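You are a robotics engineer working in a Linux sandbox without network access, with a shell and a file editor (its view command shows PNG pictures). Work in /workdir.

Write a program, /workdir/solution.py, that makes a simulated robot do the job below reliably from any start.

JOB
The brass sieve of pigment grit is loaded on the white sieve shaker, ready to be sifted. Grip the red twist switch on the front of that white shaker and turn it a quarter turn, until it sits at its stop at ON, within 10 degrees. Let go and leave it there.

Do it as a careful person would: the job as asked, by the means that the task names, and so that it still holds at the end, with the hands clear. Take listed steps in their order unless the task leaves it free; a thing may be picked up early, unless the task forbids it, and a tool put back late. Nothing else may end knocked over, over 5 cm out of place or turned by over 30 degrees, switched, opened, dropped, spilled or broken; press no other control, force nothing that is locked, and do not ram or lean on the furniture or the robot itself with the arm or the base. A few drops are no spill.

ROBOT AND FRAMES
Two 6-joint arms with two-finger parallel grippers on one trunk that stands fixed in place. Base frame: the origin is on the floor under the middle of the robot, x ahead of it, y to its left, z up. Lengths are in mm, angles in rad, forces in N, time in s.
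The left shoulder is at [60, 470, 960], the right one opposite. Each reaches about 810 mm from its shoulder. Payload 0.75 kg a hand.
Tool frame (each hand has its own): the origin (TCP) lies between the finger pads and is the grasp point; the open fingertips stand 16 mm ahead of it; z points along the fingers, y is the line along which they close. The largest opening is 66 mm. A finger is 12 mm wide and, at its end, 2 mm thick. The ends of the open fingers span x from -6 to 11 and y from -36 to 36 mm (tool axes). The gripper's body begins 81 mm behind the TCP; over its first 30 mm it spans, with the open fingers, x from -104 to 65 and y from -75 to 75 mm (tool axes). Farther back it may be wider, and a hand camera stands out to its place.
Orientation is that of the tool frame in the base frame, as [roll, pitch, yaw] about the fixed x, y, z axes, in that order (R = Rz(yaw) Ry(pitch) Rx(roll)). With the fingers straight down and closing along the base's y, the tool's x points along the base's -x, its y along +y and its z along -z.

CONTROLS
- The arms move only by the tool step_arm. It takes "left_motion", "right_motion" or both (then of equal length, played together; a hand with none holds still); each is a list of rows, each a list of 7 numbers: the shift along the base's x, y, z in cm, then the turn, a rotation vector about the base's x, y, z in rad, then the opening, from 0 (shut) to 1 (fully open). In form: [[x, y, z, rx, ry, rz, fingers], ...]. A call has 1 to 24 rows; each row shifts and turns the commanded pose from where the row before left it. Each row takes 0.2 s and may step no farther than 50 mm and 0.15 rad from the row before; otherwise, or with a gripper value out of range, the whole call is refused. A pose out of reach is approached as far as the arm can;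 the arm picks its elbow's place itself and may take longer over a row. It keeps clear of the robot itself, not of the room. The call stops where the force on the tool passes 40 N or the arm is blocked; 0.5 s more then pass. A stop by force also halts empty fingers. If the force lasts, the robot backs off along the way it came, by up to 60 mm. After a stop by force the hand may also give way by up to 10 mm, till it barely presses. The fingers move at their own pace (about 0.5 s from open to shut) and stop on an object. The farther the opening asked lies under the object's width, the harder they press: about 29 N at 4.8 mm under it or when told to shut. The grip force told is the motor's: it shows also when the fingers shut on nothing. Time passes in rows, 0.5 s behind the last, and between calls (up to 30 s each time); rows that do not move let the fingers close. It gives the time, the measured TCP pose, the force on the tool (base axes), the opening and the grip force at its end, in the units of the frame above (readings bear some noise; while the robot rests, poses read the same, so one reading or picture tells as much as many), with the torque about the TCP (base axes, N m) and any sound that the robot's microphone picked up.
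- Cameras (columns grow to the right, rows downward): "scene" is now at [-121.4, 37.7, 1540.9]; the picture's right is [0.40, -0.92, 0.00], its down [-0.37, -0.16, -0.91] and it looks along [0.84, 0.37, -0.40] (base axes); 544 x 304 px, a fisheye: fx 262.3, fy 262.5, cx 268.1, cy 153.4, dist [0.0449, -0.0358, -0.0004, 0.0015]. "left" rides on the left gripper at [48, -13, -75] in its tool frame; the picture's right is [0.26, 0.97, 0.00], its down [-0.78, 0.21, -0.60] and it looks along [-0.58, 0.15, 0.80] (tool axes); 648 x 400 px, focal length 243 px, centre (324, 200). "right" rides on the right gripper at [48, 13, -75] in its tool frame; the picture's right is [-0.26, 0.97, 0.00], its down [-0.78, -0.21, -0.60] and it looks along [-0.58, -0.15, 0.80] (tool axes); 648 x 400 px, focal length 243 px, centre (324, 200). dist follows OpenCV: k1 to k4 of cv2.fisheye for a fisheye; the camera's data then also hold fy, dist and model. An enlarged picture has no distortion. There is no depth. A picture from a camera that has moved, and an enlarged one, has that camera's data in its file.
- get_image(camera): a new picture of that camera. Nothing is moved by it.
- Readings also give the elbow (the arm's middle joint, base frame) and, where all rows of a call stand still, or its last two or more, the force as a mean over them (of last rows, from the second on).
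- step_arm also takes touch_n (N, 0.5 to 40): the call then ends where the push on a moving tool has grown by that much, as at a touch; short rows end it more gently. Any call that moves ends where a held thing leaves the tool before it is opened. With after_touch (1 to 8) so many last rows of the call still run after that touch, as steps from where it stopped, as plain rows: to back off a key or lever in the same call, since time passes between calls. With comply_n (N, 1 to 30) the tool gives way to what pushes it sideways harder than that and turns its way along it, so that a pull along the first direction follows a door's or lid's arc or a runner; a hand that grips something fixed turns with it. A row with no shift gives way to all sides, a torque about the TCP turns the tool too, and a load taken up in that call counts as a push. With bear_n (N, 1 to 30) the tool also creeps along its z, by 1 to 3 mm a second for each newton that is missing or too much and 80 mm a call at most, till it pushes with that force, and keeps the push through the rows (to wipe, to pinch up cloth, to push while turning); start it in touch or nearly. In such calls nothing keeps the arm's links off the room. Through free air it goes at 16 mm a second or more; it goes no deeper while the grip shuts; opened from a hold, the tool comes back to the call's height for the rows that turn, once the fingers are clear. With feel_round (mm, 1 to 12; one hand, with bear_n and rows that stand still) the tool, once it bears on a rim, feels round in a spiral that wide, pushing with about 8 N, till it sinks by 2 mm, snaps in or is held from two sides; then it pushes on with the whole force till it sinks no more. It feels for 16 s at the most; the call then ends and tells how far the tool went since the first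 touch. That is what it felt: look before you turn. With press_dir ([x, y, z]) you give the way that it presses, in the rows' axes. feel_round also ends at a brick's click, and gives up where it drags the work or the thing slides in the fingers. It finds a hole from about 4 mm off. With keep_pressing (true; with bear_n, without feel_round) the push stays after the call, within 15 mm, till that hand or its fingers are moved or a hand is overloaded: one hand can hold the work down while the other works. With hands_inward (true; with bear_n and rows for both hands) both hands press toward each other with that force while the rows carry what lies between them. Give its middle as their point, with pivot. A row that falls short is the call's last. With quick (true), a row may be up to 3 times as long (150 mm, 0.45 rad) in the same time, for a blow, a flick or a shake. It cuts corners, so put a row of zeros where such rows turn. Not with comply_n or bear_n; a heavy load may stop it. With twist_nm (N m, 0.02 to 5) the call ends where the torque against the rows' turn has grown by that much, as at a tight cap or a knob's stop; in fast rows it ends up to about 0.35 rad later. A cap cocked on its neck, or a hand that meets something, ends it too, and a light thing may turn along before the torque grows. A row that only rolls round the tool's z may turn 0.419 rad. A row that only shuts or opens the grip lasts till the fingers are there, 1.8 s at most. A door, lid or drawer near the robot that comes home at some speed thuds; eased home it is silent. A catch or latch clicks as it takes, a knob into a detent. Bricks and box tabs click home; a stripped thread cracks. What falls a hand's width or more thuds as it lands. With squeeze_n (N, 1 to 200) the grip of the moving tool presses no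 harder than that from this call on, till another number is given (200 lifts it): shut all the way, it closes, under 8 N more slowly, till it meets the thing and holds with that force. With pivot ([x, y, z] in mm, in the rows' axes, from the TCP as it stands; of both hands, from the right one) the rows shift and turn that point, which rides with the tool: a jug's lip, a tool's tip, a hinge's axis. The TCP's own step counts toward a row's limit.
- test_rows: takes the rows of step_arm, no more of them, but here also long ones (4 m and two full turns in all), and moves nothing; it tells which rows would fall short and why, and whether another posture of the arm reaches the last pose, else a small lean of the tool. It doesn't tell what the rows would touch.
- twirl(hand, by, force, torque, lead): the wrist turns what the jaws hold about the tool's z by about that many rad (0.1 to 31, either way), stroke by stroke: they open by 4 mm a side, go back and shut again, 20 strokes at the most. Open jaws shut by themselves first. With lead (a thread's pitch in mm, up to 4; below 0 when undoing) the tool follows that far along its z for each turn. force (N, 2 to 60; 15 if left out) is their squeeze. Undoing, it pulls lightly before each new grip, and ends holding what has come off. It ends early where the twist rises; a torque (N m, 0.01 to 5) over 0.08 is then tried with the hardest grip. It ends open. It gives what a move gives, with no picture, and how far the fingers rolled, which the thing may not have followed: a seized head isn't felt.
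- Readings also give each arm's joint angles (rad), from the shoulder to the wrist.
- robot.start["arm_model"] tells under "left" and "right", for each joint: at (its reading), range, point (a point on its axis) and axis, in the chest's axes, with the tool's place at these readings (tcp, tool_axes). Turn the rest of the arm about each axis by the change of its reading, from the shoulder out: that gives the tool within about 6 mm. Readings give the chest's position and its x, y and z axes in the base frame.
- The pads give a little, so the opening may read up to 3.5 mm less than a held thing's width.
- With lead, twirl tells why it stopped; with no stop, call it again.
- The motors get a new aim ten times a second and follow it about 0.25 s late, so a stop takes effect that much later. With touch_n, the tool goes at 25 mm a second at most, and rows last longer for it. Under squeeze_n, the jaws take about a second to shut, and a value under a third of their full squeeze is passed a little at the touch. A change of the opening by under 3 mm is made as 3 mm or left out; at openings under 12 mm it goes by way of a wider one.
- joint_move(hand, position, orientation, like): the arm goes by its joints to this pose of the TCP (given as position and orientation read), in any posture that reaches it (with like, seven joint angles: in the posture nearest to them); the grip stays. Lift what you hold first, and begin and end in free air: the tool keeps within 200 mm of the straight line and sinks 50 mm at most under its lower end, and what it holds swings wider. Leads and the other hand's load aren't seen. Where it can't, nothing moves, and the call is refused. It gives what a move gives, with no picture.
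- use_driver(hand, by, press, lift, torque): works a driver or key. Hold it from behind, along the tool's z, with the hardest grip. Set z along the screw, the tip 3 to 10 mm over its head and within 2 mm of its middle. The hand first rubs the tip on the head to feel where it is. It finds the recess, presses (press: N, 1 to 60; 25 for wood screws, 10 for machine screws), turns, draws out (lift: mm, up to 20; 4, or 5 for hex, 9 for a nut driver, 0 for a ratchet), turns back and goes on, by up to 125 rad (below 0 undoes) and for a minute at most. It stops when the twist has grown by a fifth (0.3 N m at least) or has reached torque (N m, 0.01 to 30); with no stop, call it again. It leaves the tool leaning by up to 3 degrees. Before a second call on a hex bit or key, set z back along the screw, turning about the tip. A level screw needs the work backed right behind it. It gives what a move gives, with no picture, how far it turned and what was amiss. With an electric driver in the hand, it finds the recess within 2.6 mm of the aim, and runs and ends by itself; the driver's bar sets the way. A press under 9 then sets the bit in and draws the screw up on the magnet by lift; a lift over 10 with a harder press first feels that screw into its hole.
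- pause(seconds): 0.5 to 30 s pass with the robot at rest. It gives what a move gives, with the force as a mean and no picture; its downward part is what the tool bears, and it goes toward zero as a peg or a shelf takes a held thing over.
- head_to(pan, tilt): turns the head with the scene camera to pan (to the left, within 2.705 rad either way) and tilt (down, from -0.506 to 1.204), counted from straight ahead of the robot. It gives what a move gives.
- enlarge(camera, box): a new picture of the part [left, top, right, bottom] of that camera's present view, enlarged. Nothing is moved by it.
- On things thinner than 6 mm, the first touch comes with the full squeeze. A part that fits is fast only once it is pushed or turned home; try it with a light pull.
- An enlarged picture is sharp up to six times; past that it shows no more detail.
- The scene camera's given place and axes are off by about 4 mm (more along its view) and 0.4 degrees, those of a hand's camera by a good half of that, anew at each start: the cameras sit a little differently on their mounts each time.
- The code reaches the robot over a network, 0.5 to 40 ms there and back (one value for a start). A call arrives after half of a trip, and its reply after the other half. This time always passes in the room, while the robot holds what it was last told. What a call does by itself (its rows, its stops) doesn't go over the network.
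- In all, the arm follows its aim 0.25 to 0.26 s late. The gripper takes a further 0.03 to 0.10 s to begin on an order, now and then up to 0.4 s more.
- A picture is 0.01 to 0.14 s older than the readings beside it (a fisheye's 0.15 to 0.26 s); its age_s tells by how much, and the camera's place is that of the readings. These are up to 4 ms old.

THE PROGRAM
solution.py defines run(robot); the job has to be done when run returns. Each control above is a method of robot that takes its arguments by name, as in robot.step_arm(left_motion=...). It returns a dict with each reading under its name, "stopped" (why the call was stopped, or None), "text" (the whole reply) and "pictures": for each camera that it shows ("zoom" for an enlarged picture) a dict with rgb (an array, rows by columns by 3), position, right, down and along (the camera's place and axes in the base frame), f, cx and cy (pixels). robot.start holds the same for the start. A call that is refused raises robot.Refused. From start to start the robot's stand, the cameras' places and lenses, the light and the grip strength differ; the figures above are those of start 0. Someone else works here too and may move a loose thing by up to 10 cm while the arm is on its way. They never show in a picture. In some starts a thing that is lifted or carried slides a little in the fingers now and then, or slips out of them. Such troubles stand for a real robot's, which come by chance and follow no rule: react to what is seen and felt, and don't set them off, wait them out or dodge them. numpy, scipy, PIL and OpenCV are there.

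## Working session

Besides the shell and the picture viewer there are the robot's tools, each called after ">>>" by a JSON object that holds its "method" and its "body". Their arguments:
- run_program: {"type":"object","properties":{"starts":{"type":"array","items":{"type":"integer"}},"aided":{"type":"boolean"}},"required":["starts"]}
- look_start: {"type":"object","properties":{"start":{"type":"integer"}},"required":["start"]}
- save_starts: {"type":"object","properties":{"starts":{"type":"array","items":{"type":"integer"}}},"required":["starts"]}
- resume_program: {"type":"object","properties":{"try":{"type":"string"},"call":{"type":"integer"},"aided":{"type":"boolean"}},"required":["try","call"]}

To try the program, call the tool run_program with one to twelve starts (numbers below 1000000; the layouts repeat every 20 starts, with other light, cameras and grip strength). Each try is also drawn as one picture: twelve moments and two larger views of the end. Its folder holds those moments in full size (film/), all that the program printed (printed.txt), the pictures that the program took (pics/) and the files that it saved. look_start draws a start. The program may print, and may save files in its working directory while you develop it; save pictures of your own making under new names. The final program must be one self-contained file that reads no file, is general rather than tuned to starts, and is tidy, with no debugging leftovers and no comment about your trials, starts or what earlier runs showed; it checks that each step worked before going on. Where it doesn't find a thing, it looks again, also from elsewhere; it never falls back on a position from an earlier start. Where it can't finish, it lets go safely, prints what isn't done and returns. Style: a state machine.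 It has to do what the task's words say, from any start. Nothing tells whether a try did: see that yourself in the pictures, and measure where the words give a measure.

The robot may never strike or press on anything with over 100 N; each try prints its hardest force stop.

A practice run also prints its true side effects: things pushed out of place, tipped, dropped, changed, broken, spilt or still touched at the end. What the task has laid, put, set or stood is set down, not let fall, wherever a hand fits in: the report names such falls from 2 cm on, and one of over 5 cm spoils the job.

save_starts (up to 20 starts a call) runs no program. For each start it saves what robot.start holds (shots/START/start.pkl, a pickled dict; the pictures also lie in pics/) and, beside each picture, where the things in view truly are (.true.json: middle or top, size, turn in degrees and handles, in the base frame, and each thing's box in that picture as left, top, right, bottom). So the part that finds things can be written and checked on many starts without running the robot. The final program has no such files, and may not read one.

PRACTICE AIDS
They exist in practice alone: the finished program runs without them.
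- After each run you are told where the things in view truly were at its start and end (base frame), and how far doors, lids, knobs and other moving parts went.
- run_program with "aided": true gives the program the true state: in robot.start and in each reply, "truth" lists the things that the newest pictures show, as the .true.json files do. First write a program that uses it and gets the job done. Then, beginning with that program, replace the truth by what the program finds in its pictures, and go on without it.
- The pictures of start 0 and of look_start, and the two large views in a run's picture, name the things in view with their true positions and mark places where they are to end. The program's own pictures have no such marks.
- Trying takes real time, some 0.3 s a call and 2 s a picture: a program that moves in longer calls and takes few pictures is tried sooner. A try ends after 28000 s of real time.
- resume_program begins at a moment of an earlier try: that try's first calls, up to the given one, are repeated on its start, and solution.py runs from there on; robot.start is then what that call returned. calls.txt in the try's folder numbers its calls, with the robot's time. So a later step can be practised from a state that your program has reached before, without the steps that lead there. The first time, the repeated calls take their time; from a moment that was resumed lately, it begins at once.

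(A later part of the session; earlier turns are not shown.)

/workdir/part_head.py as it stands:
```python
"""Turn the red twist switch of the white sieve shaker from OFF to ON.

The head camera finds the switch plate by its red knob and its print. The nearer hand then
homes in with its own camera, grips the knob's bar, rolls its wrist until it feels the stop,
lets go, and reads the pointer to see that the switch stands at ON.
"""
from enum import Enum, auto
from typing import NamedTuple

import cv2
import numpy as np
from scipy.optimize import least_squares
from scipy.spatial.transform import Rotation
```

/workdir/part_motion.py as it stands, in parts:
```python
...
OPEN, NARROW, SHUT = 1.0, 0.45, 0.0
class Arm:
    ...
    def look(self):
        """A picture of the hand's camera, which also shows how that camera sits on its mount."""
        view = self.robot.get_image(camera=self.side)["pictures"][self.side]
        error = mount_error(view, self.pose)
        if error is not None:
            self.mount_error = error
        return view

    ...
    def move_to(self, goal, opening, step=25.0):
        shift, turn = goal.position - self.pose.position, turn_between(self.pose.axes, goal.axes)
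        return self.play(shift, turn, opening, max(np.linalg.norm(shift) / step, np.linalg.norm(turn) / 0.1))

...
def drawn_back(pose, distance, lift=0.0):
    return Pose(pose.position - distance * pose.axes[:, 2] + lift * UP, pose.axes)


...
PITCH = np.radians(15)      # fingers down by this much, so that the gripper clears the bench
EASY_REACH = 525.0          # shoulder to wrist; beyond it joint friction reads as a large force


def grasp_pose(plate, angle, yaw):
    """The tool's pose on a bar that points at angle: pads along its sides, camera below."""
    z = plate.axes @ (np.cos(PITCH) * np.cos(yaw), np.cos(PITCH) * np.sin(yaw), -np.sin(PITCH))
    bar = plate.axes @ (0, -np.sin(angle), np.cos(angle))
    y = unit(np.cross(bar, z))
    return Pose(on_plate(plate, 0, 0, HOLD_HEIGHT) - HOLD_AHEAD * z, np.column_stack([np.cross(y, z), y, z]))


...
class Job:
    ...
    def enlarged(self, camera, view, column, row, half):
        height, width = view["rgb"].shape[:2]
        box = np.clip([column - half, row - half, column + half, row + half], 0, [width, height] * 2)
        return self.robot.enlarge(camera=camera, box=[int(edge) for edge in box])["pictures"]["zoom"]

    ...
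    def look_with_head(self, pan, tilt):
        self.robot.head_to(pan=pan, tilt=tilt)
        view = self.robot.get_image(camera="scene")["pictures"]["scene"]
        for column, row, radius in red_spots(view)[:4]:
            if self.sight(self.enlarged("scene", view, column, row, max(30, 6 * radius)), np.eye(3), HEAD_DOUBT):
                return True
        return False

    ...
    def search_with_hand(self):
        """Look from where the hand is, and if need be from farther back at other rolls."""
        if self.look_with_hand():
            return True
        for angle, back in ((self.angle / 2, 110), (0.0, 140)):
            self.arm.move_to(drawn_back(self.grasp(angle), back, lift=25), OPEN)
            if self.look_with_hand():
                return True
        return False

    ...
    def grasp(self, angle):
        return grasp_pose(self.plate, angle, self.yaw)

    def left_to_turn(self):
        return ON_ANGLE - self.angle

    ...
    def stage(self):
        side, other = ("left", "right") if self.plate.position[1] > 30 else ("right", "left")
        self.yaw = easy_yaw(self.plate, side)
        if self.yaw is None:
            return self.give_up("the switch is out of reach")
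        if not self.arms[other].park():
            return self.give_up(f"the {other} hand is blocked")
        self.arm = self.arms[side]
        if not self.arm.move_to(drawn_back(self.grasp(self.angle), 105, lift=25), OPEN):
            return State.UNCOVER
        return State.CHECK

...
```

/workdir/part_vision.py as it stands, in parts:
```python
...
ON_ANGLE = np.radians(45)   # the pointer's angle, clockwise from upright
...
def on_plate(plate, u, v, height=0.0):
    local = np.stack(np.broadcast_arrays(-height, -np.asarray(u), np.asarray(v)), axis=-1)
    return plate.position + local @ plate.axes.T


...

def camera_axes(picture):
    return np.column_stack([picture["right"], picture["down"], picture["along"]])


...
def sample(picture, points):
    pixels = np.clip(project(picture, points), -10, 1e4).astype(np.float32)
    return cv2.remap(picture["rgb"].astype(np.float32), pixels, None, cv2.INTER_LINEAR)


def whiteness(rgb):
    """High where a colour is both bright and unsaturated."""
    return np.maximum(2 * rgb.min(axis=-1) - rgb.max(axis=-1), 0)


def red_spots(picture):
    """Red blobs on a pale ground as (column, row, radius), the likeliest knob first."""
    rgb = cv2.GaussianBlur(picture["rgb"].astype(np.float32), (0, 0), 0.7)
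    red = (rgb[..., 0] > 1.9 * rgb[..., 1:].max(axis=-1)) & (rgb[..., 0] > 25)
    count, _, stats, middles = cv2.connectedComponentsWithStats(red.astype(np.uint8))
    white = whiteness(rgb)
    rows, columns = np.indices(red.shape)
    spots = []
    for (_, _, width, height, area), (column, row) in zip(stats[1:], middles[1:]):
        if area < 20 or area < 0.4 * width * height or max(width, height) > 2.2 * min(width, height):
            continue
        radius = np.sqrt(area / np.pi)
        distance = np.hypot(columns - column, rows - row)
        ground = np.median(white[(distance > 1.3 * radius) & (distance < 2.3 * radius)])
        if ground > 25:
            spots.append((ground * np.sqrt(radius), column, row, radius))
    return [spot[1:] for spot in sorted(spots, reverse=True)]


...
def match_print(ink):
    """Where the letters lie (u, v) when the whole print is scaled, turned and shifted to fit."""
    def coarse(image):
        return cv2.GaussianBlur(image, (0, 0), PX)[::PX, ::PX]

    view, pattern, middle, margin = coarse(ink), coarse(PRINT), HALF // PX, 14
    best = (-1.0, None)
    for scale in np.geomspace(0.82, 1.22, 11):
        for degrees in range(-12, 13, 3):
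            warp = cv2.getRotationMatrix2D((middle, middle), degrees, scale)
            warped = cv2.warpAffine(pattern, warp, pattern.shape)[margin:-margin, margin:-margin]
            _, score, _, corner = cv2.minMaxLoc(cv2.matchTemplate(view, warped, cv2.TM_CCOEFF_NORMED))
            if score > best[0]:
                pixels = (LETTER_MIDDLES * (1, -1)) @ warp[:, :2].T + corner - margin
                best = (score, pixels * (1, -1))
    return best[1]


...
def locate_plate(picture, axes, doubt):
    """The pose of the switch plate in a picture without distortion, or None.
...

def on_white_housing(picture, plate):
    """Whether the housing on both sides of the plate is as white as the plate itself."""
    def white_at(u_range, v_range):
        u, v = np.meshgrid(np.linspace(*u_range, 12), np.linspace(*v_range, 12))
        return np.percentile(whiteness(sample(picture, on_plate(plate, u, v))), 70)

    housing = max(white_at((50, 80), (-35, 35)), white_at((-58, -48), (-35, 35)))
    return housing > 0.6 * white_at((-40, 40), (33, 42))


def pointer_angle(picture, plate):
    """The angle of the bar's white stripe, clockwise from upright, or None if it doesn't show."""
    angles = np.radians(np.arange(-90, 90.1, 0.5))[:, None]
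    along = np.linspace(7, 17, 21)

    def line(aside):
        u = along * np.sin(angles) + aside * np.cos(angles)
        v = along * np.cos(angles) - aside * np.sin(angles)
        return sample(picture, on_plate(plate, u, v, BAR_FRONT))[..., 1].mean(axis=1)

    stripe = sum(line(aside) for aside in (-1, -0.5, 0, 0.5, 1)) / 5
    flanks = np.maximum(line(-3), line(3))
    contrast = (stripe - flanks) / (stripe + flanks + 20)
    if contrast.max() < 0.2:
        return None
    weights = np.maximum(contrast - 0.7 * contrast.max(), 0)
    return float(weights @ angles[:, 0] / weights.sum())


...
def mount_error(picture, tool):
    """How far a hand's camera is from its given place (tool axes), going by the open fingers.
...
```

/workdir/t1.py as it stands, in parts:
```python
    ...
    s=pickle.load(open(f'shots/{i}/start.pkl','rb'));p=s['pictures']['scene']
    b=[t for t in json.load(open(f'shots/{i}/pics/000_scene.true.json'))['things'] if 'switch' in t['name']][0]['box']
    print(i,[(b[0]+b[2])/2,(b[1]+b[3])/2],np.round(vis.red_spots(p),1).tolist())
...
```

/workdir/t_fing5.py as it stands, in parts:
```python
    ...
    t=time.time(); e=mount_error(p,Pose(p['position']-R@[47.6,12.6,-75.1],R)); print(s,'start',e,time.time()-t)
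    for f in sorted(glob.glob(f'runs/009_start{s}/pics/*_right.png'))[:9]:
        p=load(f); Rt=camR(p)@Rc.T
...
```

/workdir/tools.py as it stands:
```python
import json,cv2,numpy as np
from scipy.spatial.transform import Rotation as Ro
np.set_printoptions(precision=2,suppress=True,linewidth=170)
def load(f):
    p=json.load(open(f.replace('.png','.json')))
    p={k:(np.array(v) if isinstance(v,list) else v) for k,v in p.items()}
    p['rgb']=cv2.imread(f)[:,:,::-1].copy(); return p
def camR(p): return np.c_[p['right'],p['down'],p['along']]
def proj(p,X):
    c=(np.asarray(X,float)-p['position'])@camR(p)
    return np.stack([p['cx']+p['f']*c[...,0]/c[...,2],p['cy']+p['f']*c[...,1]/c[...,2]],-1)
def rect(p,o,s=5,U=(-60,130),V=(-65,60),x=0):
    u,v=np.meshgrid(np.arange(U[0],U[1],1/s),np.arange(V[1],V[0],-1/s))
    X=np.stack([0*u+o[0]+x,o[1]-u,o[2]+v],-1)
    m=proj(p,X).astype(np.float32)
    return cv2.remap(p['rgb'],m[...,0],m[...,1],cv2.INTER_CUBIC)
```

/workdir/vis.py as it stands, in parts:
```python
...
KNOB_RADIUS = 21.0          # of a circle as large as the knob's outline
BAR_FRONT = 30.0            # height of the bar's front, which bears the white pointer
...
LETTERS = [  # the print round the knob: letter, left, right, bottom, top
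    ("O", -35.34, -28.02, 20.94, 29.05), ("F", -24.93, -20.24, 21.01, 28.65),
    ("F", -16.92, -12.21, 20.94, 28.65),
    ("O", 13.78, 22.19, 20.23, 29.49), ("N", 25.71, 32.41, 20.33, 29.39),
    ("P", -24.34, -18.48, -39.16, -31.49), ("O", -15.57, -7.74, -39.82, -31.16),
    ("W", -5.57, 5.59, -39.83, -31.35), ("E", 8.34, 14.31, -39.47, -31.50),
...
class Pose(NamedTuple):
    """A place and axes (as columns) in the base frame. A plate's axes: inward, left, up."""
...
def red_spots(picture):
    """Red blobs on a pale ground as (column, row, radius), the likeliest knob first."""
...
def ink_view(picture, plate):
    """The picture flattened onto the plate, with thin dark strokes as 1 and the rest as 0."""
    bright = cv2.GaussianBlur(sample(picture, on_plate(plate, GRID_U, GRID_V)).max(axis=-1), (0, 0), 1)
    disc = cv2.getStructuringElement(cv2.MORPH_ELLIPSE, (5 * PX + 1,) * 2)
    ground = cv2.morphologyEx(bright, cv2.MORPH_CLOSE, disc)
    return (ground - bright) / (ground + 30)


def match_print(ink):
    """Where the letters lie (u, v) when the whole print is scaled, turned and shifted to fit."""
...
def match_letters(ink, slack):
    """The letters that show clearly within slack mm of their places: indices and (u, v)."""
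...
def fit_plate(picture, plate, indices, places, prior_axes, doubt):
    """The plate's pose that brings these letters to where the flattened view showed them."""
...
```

View /workdir/m.png

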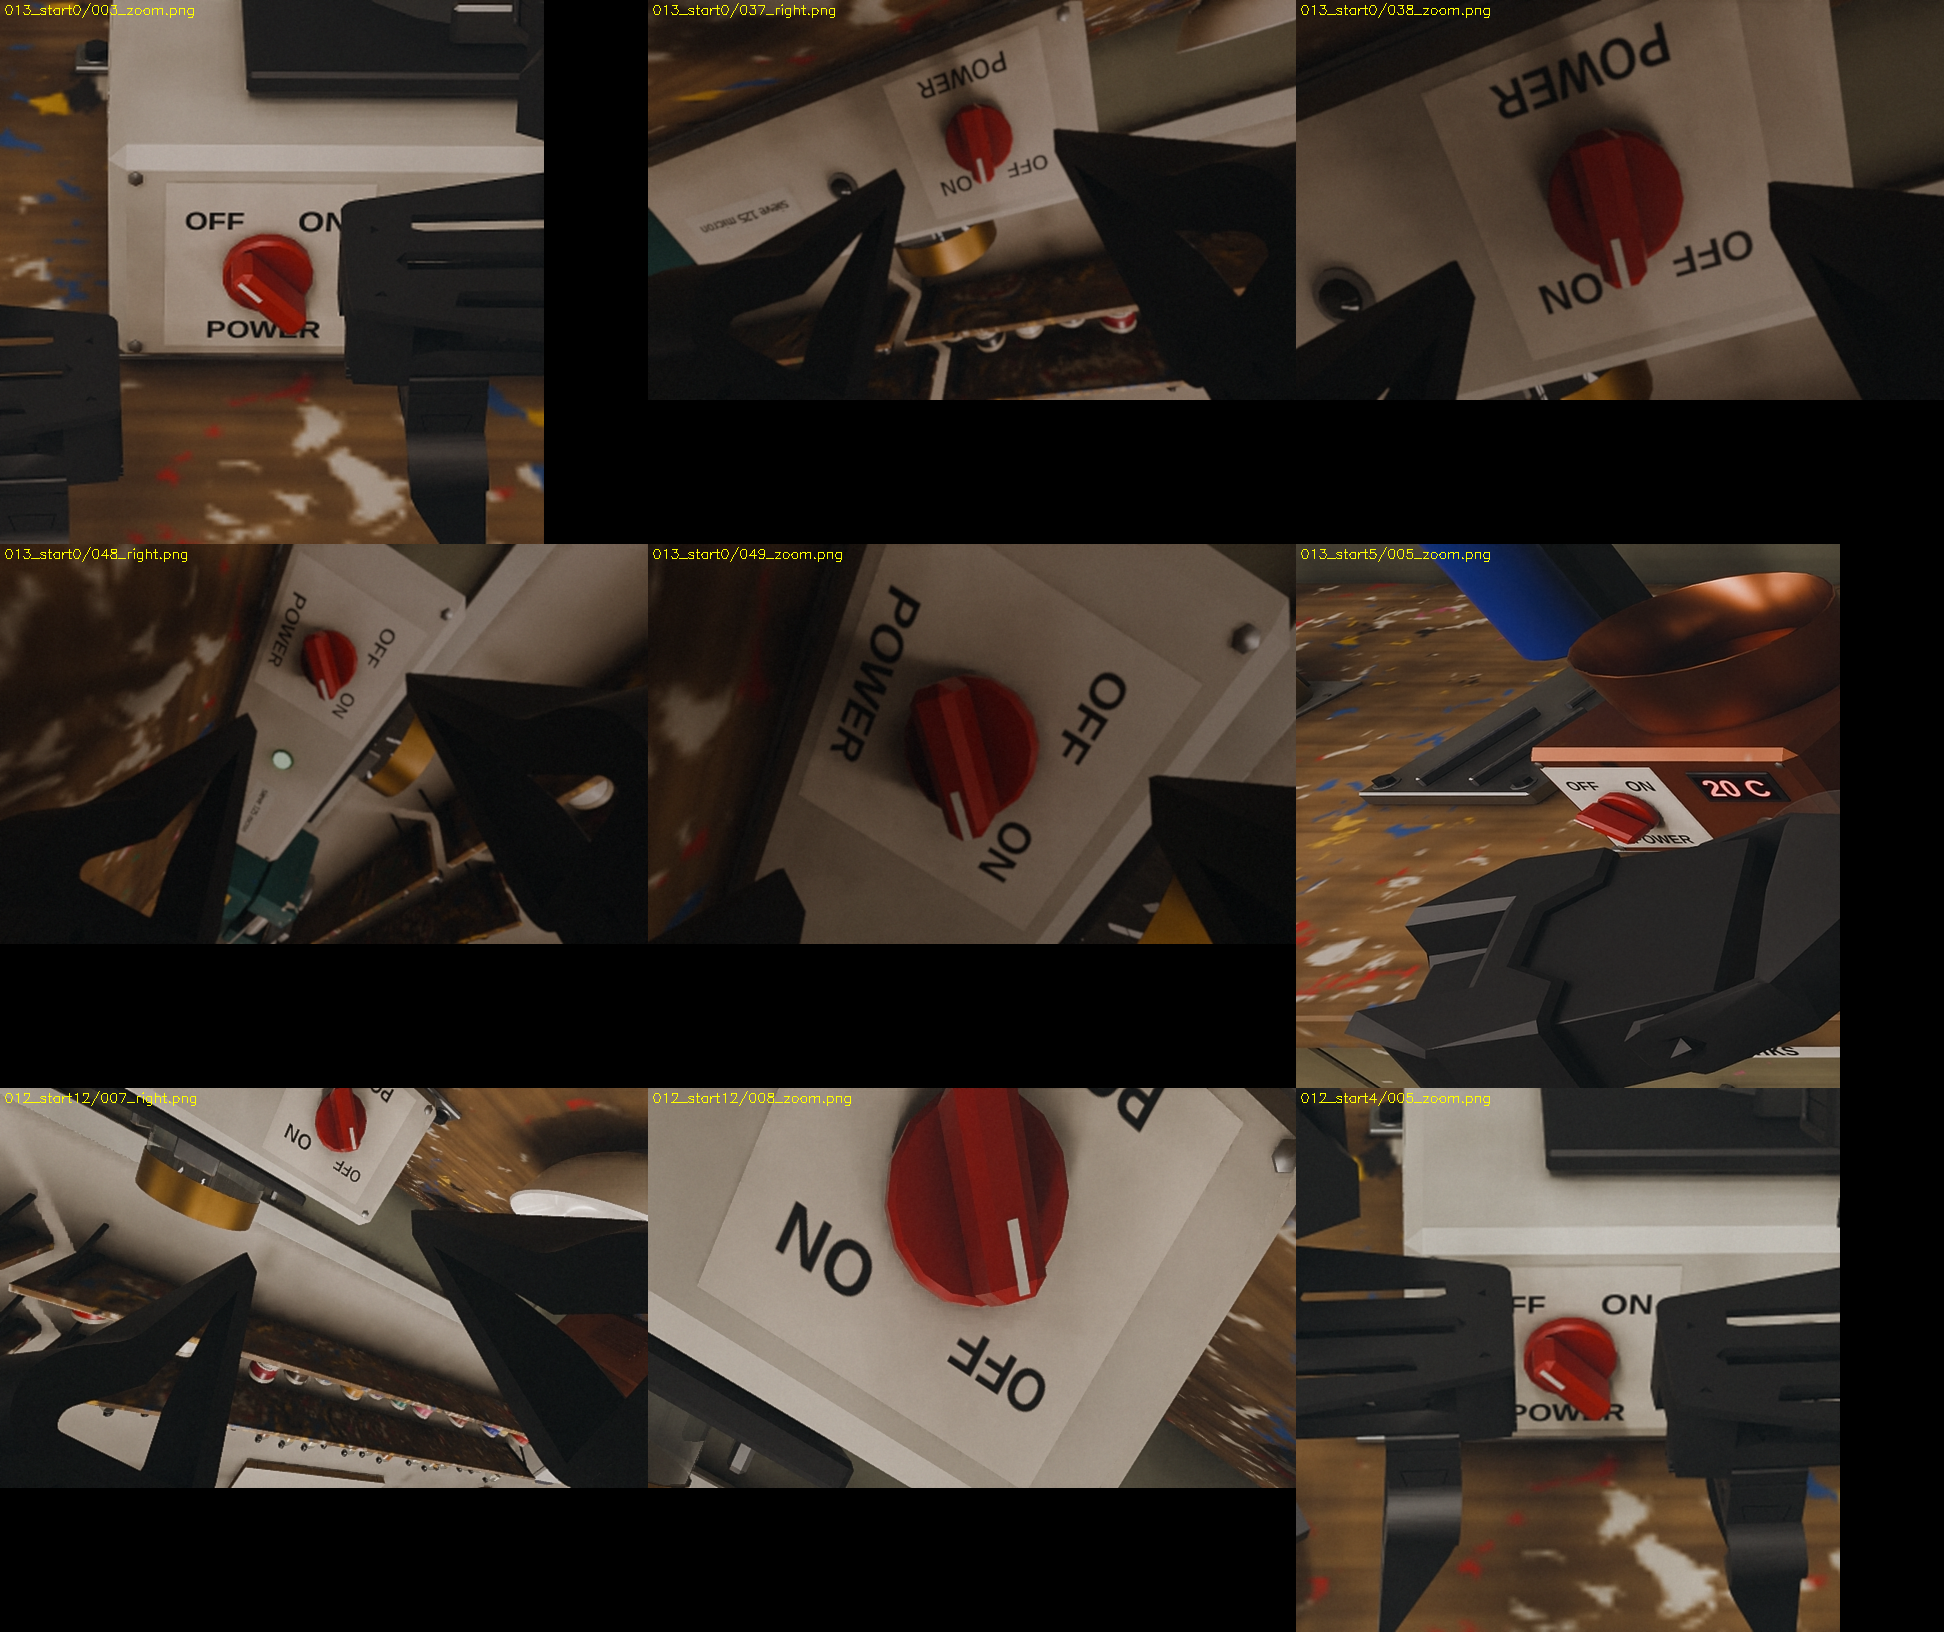

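```bash
cd /workdir; python - <<'EOF'
s=open('part_vision.py').read()
s=s.replace('''def camera_axes(picture):''','''def balanced(picture):
    """The picture with its bright parts made white, whatever the light and the colour cast."""
    white = np.percentile(picture["rgb"], 95, axis=(0, 1))
    return {**picture, "rgb": (picture["rgb"] * 200.0 / np.maximum(white, 20)).astype(np.float32)}


def camera_axes(picture):''')
s=s.replace('cv2.remap(picture["rgb"].astype(np.float32), pixels','cv2.remap(picture["rgb"], pixels')
s=s.replace('cv2.GaussianBlur(picture["rgb"].astype(np.float32), (0, 0), 0.7)','cv2.GaussianBlur(picture["rgb"], (0, 0), 0.7)')
s=s.replace('return housing > 0.6 * white_at','return housing > 0.5 * white_at')
open('part_vision.py','w').write(s)

s=open('part_motion.py').read()
s=s.replace('''view = self.robot.get_image(camera=self.side)["pictures"][self.side]''','''view = balanced(self.robot.get_image(camera=self.side)["pictures"][self.side])''')
s=s.replace('''return self.robot.enlarge(camera=camera, box=[int(edge) for edge in box])["pictures"]["zoom"]''','''return balanced(self.robot.enlarge(camera=camera, box=[int(edge) for edge in box])["pictures"]["zoom"])''')
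s=s.replace('''view = self.robot.get_image(camera="scene")["pictures"]["scene"]''','''view = balanced(self.robot.get_image(camera="scene")["pictures"]["scene"])''')
s=s.replace('''EASY_REACH =''','''VIEW_PITCH = np.radians(30)  # steeper while the hand has not yet seen where the switch is
EASY_REACH =''')
s=s.replace('''def grasp_pose(plate, angle, yaw):''','''def grasp_pose(plate, angle, yaw, pitch=PITCH):''')
s=s.replace('''(np.cos(PITCH) * np.cos(yaw), np.cos(PITCH) * np.sin(yaw), -np.sin(PITCH))''','''(np.cos(pitch) * np.cos(yaw), np.cos(pitch) * np.sin(yaw), -np.sin(pitch))''')
s=s.replace('''        for angle, back in ((self.angle / 2, 110), (0.0, 140)):
            self.arm.move_to(drawn_back(self.grasp(angle), back, lift=25), OPEN)
''','''        for angle in (ON_ANGLE, -ON_ANGLE):
            self.arm.move_to(self.viewpoint(angle, 125), OPEN)
''')
s=s.replace('''    def left_to_turn(self):''','''    def viewpoint(self, angle, back):
        return drawn_back(grasp_pose(self.plate, angle, self.yaw, VIEW_PITCH), back)

    def left_to_turn(self):''')
s=s.replace('''self.arm.move_to(drawn_back(self.grasp(self.angle), 105, lift=25), OPEN)''','''self.arm.move_to(self.viewpoint(self.angle, 105), OPEN)''')
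open('part_motion.py','w').write(s)
EOF
cat part_head.py part_vision.py > vis.py
cat > t_aug.py <<'EOF'
import glob,sys,pickle
from tools import *
from vis import *
cv2.setNumThreads(1)
R=pickle.load(open('house.pkl','rb'))
rng=np.random.default_rng(int(sys.argv[1]))
def ratio(picture,plate):
    def white_at(u_range, v_range):
        u, v = np.meshgrid(np.linspace(*u_range, 12), np.linspace(*v_range, 12))
        return np.percentile(whiteness(sample(picture, on_plate(plate, u, v))), 70)
    w=white_at((-40, 40), (33, 42))
    return max(white_at((50, 80), (-35, 35)), white_at((-58, -48), (-35, 35)))/w
def aug(p):
    g=rng.uniform(.55,1.35)*rng.uniform(.85,1.15,3)
    im=p['rgb']*g; s=rng.uniform(0,1.2)
    im=cv2.GaussianBlur(im,(0,0),s+.01)+rng.normal(0,rng.uniform(0,4),im.shape)
    return {**p,'rgb':np.clip(im,0,255).astype(np.uint8)}
for f,head,r in R:
    if r is None and head: continue
    p=load(f)
    if int(sys.argv[1]): p=aug(p)
    p=balanced(p)
    pl=locate_plate(p,np.eye(3),np.radians([.5,.5,15] if head else [5,5,5]))
    if pl is None: print(f,head,'NONE'); continue
    q=ratio(p,pl); a=pointer_angle(p,pl)
    if r is None: print(f,'now found',q,a); continue
    d=np.linalg.norm(pl.position-r[0])
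    if q<.72 or d>(5 if head else .7) or a is None or abs(a-r[3])>.03: print(f,head,round(q,2),round(d,1),a,r[3])
EOF
export OMP_NUM_THREADS=1 OPENBLAS_NUM_THREADS=1; (timeout 500 python t_aug.py 0 > a0.txt &  timeout 500 python t_aug.py 1 > a1.txt; wait); cat a0.txt; echo; cat a1.txt
```

```text
runs/012_start19/pics/003_zoom.png True NONE
runs/012_start4/pics/005_zoom.png True 0.22 0.0 -0.7648668213099711 -0.7648146824476504
runs/013_start0/pics/003_zoom.png True 0.69 0.0 -0.7617451633639368 -0.7618724503985974
runs/013_start0/pics/038_zoom.png False 0.72 0.0 0.06400620378908783 0.06365885585069435
runs/013_start0/pics/049_zoom.png now found 0.91261995 0.8016037034544109
runs/013_start1/pics/036_zoom.png False NONE
runs/013_start10/pics/008_zoom.png False 0.65 0.0 -0.7821645647061954 -0.7821042412519837
runs/013_start10/pics/011_zoom.png False 0.71 0.0 -0.7834191028182661 -0.783625582600124
runs/013_start10/pics/014_zoom.png False 0.7 0.0 -0.7802575357242898 -0.7803724263465239
runs/013_start10/pics/018_zoom.png False 0.69 0.0 -0.7793494581442139 -0.7795858357465671
runs/013_start5/pics/005_zoom.png True 0.34 0.1 -0.7467131131478573 -0.7462904339368337

runs/012_start19/pics/003_zoom.png True NONE
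runs/012_start4/pics/005_zoom.png True 0.21 0.1 -0.7696836847511599 -0.7648146824476504
runs/013_start0/pics/003_zoom.png True 0.7 0.3 -0.7682288432617995 -0.7618724503985974
runs/013_start0/pics/049_zoom.png now found 0.89758205 0.7963334979758776
runs/013_start1/pics/036_zoom.png False NONE
runs/013_start10/pics/008_zoom.png False 0.65 0.0 -0.7830230499264351 -0.7821042412519837
runs/013_start10/pics/011_zoom.png False 0.72 0.0 -0.7857336685237803 -0.783625582600124
runs/013_start10/pics/014_zoom.png False 0.72 0.0 -0.7796995636571669 -0.7803724263465239
runs/013_start10/pics/018_zoom.png False 0.7 0.0 -0.7805645197811496 -0.7795858357465671
runs/013_start5/pics/005_zoom.png True 0.3 1.6 None -0.7462904339368337
```

```bash
cd /workdir; cat > t_none.py <<'EOF'
import sys
from tools import *
from vis import *
T=[]
for f in sys.argv[1:]:
    p0=load(f); p=balanced(p0); head=p['position'][2]>1400
    print(f,np.percentile(p0['rgb'],95,axis=(0,1)),red_spots(p),red_spots({**p0,'rgb':p0['rgb'].astype(np.float32)}))
    rgb=cv2.GaussianBlur(p['rgb'],(0,0),.7); red=(rgb[...,0]>1.9*rgb[...,1:].max(-1))&(rgb[...,0]>25)
    axes=np.eye(3); doubt=np.radians([.5,.5,15] if head else [5,5,5])
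    for column,row,radius in red_spots(p)[:1]:
        ray = camera_axes(p) @ (column - p["cx"], row - p["cy"], p["f"])
        knob = p["position"] + ray * KNOB_RADIUS / radius
        plate = Pose(knob + axes[:, 0] * BAR_FRONT / 2, axes); print(plate.position)
        ink=ink_view(p,plate)
        indices, places = list(range(len(LETTERS))), match_print(ink)
        plate = fit_plate(p, plate, indices, places, axes, np.minimum(doubt, 0.02)); print(plate.position,match_letters(ink_view(p,plate),3)[0])
    im=np.clip(p['rgb'],0,255).astype(np.uint8)[:,:,::-1].copy()
    r=lambda a:cv2.resize(a,(500,400))
    T.append(np.hstack([r(im),r(cv2.cvtColor(red.astype(np.uint8)*255,8)),r(cv2.cvtColor(np.clip(np.dstack([ink*400]),0,255).astype(np.uint8),8))]))
cv2.imwrite('m.png',np.vstack(T))
EOF
python t_none.py runs/012_start19/pics/003_zoom.png runs/013_start1/pics/036_zoom.png
```

```text
runs/012_start19/pics/003_zoom.png [197. 178. 162.] [(np.float64(275.83266511922346), np.float64(280.0639375395653), np.float64(38.839033852877755))] [(np.float64(275.852418354692), np.float64(280.11223646134766), np.float64(39.24262006234012))]
[736.52   1.54 812.32]
[581.86   1.25 930.89] [0, 1, 2, 3]
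runs/013_start1/pics/036_zoom.png [148. 131. 113.] [(np.float64(311.54300030677985), np.float64(209.39687084568973), np.float64(55.79204582188476))] [(np.float64(321.41578207930064), np.float64(206.1250390259132), np.float64(63.86067852588732))]
[572.94 -29.28 975.25]
[538.6  -32.36 969.54] [3, 4]
```

View /workdir/m.png

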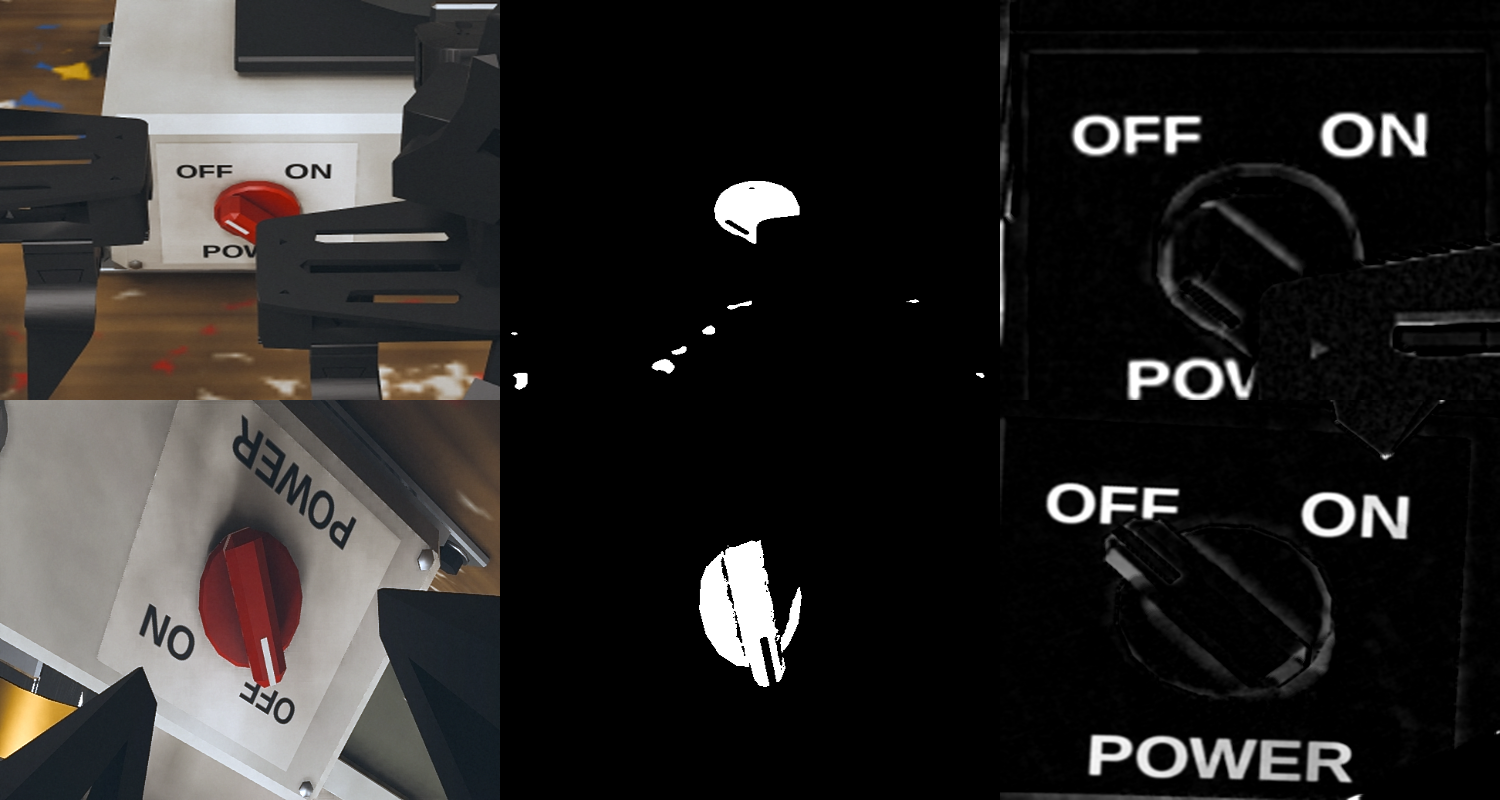

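```bash
cd /workdir; python - <<'EOF'
s=open('part_vision.py').read()
s=s.replace('''    """The picture with its bright parts made white, whatever the light and the colour cast."""
    white = np.percentile(picture["rgb"], 95, axis=(0, 1))
    return {**picture, "rgb": (picture["rgb"] * 200.0 / np.maximum(white, 20)).astype(np.float32)}
''','''    """The picture stretched from black to white, whatever the light and the colour cast."""
    black = np.percentile(picture["rgb"].mean(axis=-1), 1)
    white = np.percentile(picture["rgb"], 95, axis=(0, 1))
    rgb = 10 + 190 * (picture["rgb"] - black) / np.maximum(white - black, 20)
    return {**picture, "rgb": np.maximum(rgb, 0).astype(np.float32)}
''')
s=s.replace('rgb[..., 0] > 1.9 * rgb','rgb[..., 0] > 1.8 * rgb')
s=s.replace('np.geomspace(0.82, 1.22, 11)','np.geomspace(0.78, 1.35, 15)')
a=s.index('def on_white_housing'); b=s.index('def pointer_angle')
s=s[:a]+'''def on_white_housing(picture, plate):
    """Whether the housing beside the plate is about as white as the plate itself."""
    def colours(u_range, v_range):
        u, v = np.meshgrid(np.linspace(*u_range, 12), np.linspace(*v_range, 12))
        return sample(picture, on_plate(plate, u, v))

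    white = np.percentile(colours((-40, 40), (33, 42)), 70, axis=(0, 1)) + 1
    return any(np.percentile(whiteness(colours(strip, (-35, 35)) / white), 70) > 0.5
               for strip in ((50, 80), (-58, -48)))


'''+s[b:]
open('part_vision.py','w').write(s)
s=open('t_aug.py').read()
a=s.index('def ratio'); b=s.index('def aug')
s=s[:a]+'''def ratio(picture,plate):
    def colours(u_range, v_range):
        u, v = np.meshgrid(np.linspace(*u_range, 12), np.linspace(*v_range, 12))
        return sample(picture, on_plate(plate, u, v))
    white = np.percentile(colours((-40, 40), (33, 42)), 70, axis=(0, 1)) + 1
    return max(np.percentile(whiteness(colours(strip, (-35, 35)) / white), 70) for strip in ((50, 80), (-58, -48)))
'''+s[b:]
s=s.replace("im=p['rgb']*g;","im=p['rgb']*g+rng.uniform(-8,20);")
open('t_aug.py','w').write(s)
EOF
cat part_head.py part_vision.py > vis.py
export OMP_NUM_THREADS=1 OPENBLAS_NUM_THREADS=1; (timeout 500 python t_aug.py 0 > a0.txt &  timeout 500 python t_aug.py 1 > a1.txt; wait); cat a0.txt; echo; cat a1.txt
```

```text
runs/012_start11/pics/003_zoom.png True 0.7 0.0 -0.7593869464046781 -0.7594597927462259
runs/012_start19/pics/003_zoom.png True 0.42 0.0 -0.7540818353600227 -0.7544629109700737
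runs/012_start4/pics/005_zoom.png True 0.16 0.0 -0.7645961960669755 -0.7648146824476504
runs/013_start0/pics/003_zoom.png True 0.63 0.0 -0.7618688898898914 -0.7618724503985974
runs/013_start0/pics/014_zoom.png False 0.71 0.0 -0.7794819447136961 -0.7797486449179065
runs/013_start0/pics/018_zoom.png False 0.7 0.0 -0.7818940434216383 -0.7818112454441667
runs/013_start0/pics/028_zoom.png False 0.7 0.0 0.06258066463710094 0.06205219164756427
runs/013_start0/pics/038_zoom.png False 0.64 0.0 0.06399582334684986 0.06365885585069435
runs/013_start0/pics/049_zoom.png now found 0.8840285 0.803116424373929
runs/013_start1/pics/003_zoom.png True 0.72 0.0 -0.7546559770717756 -0.7553524281611714
runs/013_start10/pics/008_zoom.png False 0.6 0.0 -0.7825640788413092 -0.7821042412519837
runs/013_start10/pics/011_zoom.png False 0.66 0.0 -0.7838627433839023 -0.783625582600124
runs/013_start10/pics/014_zoom.png False 0.65 0.0 -0.7807363524995707 -0.7803724263465239
runs/013_start10/pics/018_zoom.png False 0.62 0.0 -0.7796894258206618 -0.7795858357465671
runs/013_start5/pics/005_zoom.png True 0.0 0.1 -0.746813906908556 -0.7462904339368337

runs/012_start11/pics/003_zoom.png True 0.71 0.0 -0.7648728159920224 -0.7594597927462259
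runs/012_start19/pics/003_zoom.png True 0.42 0.0 -0.7546212303149318 -0.7544629109700737
runs/012_start4/pics/005_zoom.png True 0.15 0.0 -0.7643417622043148 -0.7648146824476504
runs/013_start0/pics/003_zoom.png True 0.64 0.0 -0.7637062072270474 -0.7618724503985974
runs/013_start0/pics/014_zoom.png False 0.71 0.0 -0.7795431926156946 -0.7797486449179065
runs/013_start0/pics/018_zoom.png False 0.71 0.0 -0.7796864488909357 -0.7818112454441667
runs/013_start0/pics/028_zoom.png False 0.72 0.0 0.0659616510053965 0.06205219164756427
runs/013_start0/pics/038_zoom.png False 0.64 0.0 0.06382113376692734 0.06365885585069435
runs/013_start0/pics/049_zoom.png now found 0.8885886 0.8010268601446003
runs/013_start1/pics/003_zoom.png True 0.72 0.0 -0.7557334214932397 -0.7553524281611714
runs/013_start10/pics/008_zoom.png False 0.62 0.0 -0.7817255839486352 -0.7821042412519837
runs/013_start10/pics/011_zoom.png False 0.66 0.0 -0.7838662381284691 -0.783625582600124
runs/013_start10/pics/014_zoom.png False 0.66 0.0 -0.7810525408938943 -0.7803724263465239
runs/013_start10/pics/018_zoom.png False 0.62 0.0 -0.7803660883816983 -0.7795858357465671
runs/013_start5/pics/005_zoom.png True NONE
```

```bash
cd /workdir; sed -i 's/white), 70) > 0.5/white), 70) > 0.4/' part_vision.py; cat part_head.py part_vision.py > vis.py
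cat > t_rank.py <<'EOF'
import glob,json,pickle
from tools import *
from vis import *
rng=np.random.default_rng(1)
def aug(p):
    g=rng.uniform(.55,1.35)*rng.uniform(.85,1.15,3)
    im=p['rgb']*g+rng.uniform(-8,20); s=rng.uniform(0,1.)
    im=cv2.GaussianBlur(im,(0,0),s+.01)+rng.normal(0,rng.uniform(0,4),im.shape)
    return {**p,'rgb':np.clip(im,0,255).astype(np.uint8)}
for f in sorted(glob.glob('shots/*/pics/000_scene.png')+glob.glob('runs/01[23]*/pics/0*_scene.png')):
    try: t=[x for x in json.load(open(f.replace('.png','.true.json')))['things'] if 'shaker power' in x['name']]
    except Exception as e: continue
    if not t: continue
    b=t[0]['box']; out=[]
    for k in range(4):
        p=load(f); sp=red_spots(balanced(aug(p) if k else p))
        r=[i for i,(c,w,_) in enumerate(sp) if b[0]-2<c<b[2]+2 and b[1]-2<w<b[3]+2]
        out.append((r[0] if r else None,len(sp)))
    print(f,b,out)
Rc=np.array([[-0.256,0.967,0],[-0.776,-0.205,-0.597],[-0.577,-0.153,0.802]]).T
U,_,Vt=np.linalg.svd(Rc); Rc=U@Vt
for d in sorted(glob.glob('runs/01[23]*')):
    E=[]
    for f in sorted(glob.glob(d+'/pics/*_right.png'))[1:6]:
        p=load(f); Rt=camR(p)@Rc.T
        for k in range(2): E.append(mount_error(balanced(aug(p) if k else p),Pose(p['position']-Rt@[47.6,12.6,-75.1],Rt)))
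    ok=[e for e in E if e is not None]
    if ok: print(d,len(E)-len(ok),np.mean(ok,0),np.ptp(ok,axis=0))
EOF
python t_rank.py
```

```text
shots/0/pics/000_scene.png [374, 232, 387, 248] [(0, 8), (0, 10), (0, 8), (0, 7)]
shots/1/pics/000_scene.png [345, 213, 359, 228] [(0, 9), (0, 9), (0, 9), (0, 10)]
shots/10/pics/000_scene.png [193, 248, 207, 261] [(0, 10), (0, 9), (0, 7), (0, 9)]
shots/11/pics/000_scene.png [362, 88, 376, 103] [(0, 4), (0, 2), (0, 3), (0, 2)]
shots/12/pics/000_scene.png [285, 94, 295, 107] [(1, 5), (1, 6), (1, 7), (1, 6)]
shots/13/pics/000_scene.png [277, 171, 289, 184] [(0, 8), (0, 8), (0, 7), (0, 9)]
shots/14/pics/000_scene.png [345, 94, 357, 109] [(0, 4), (0, 6), (0, 3), (0, 4)]
shots/15/pics/000_scene.png [250, 96, 263, 110] [(0, 3), (0, 4), (0, 4), (0, 4)]
shots/16/pics/000_scene.png [356, 103, 369, 118] [(0, 4), (0, 4), (0, 4), (0, 3)]
shots/17/pics/000_scene.png [312, 53, 326, 67] [(0, 7), (0, 7), (0, 6), (0, 7)]
shots/18/pics/000_scene.png [381, 149, 393, 164] [(0, 5), (0, 5), (0, 5), (0, 3)]
shots/19/pics/000_scene.png [367, 142, 379, 157] [(0, 5), (0, 3), (0, 5), (0, 5)]
shots/2/pics/000_scene.png [207, 63, 220, 78] [(0, 4), (0, 3), (0, 3), (0, 4)]
shots/3/pics/000_scene.png [322, 42, 335, 56] [(0, 6), (0, 6), (0, 6), (0, 6)]
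shots/4/pics/000_scene.png [342, 171, 351, 185] [(1, 7), (5, 7), (1, 7), (2, 6)]
shots/5/pics/000_scene.png [225, 144, 237, 157] [(0, 4), (0, 6), (0, 6), (0, 4)]
shots/6/pics/000_scene.png [144, 43, 158, 57] [(0, 3), (0, 3), (0, 6), (0, 2)]
shots/7/pics/000_scene.png [326, 218, 339, 231] [(0, 9), (0, 9), (0, 9), (0, 9)]
shots/8/pics/000_scene.png [367, 20, 382, 36] [(0, 3), (0, 3), (0, 2), (0, 2)]
shots/9/pics/000_scene.png [300, 250, 312, 264] [(0, 15), (0, 14), (0, 14), (0, 14)]
runs/012_start10 0 [-2.31  0.01  0.29] [0.03 0.01 0.38]
runs/012_start11 0 [-5.07  1.76  4.78] [0.15 0.04 0.5 ]
runs/012_start12 0 [-1.15 -2.58  2.31] [0.4  0.11 0.89]
runs/012_start19 0 [ 0.31  2.94 -0.21] [0.32 0.29 0.63]
runs/012_start3 0 [ 1.   -0.6  -1.63] [0.05 0.2  0.38]
runs/012_start4 0 [ 1.58 -0.82 -3.65] [0.03 0.01 0.38]
runs/012_start6 0 [-0.98  0.15  4.83] [0.06 0.02 0.75]
runs/012_start7 0 [ 2.85  3.4  -2.56] [0.18 0.24 0.38]
runs/013_start0 0 [ 1.87 -0.75  0.17] [0.18 0.05 0.5 ]
runs/013_start1 0 [-1.36  0.05  1.78] [0.24 0.06 1.01]
runs/013_start2 0 [-2.88  0.38  1.87] [0.18 0.24 0.38]
runs/013_start8 0 [-3.08  0.63 -0.1 ] [0.4  0.11 0.89]
runs/013_start9 0 [-0.7   0.81 -1.71] [0.24 0.19 0.26]
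```

```bash
cd /workdir; cat part_head.py part_vision.py part_motion.py part_dev.py > solution.py
```

```text
(no output)
```

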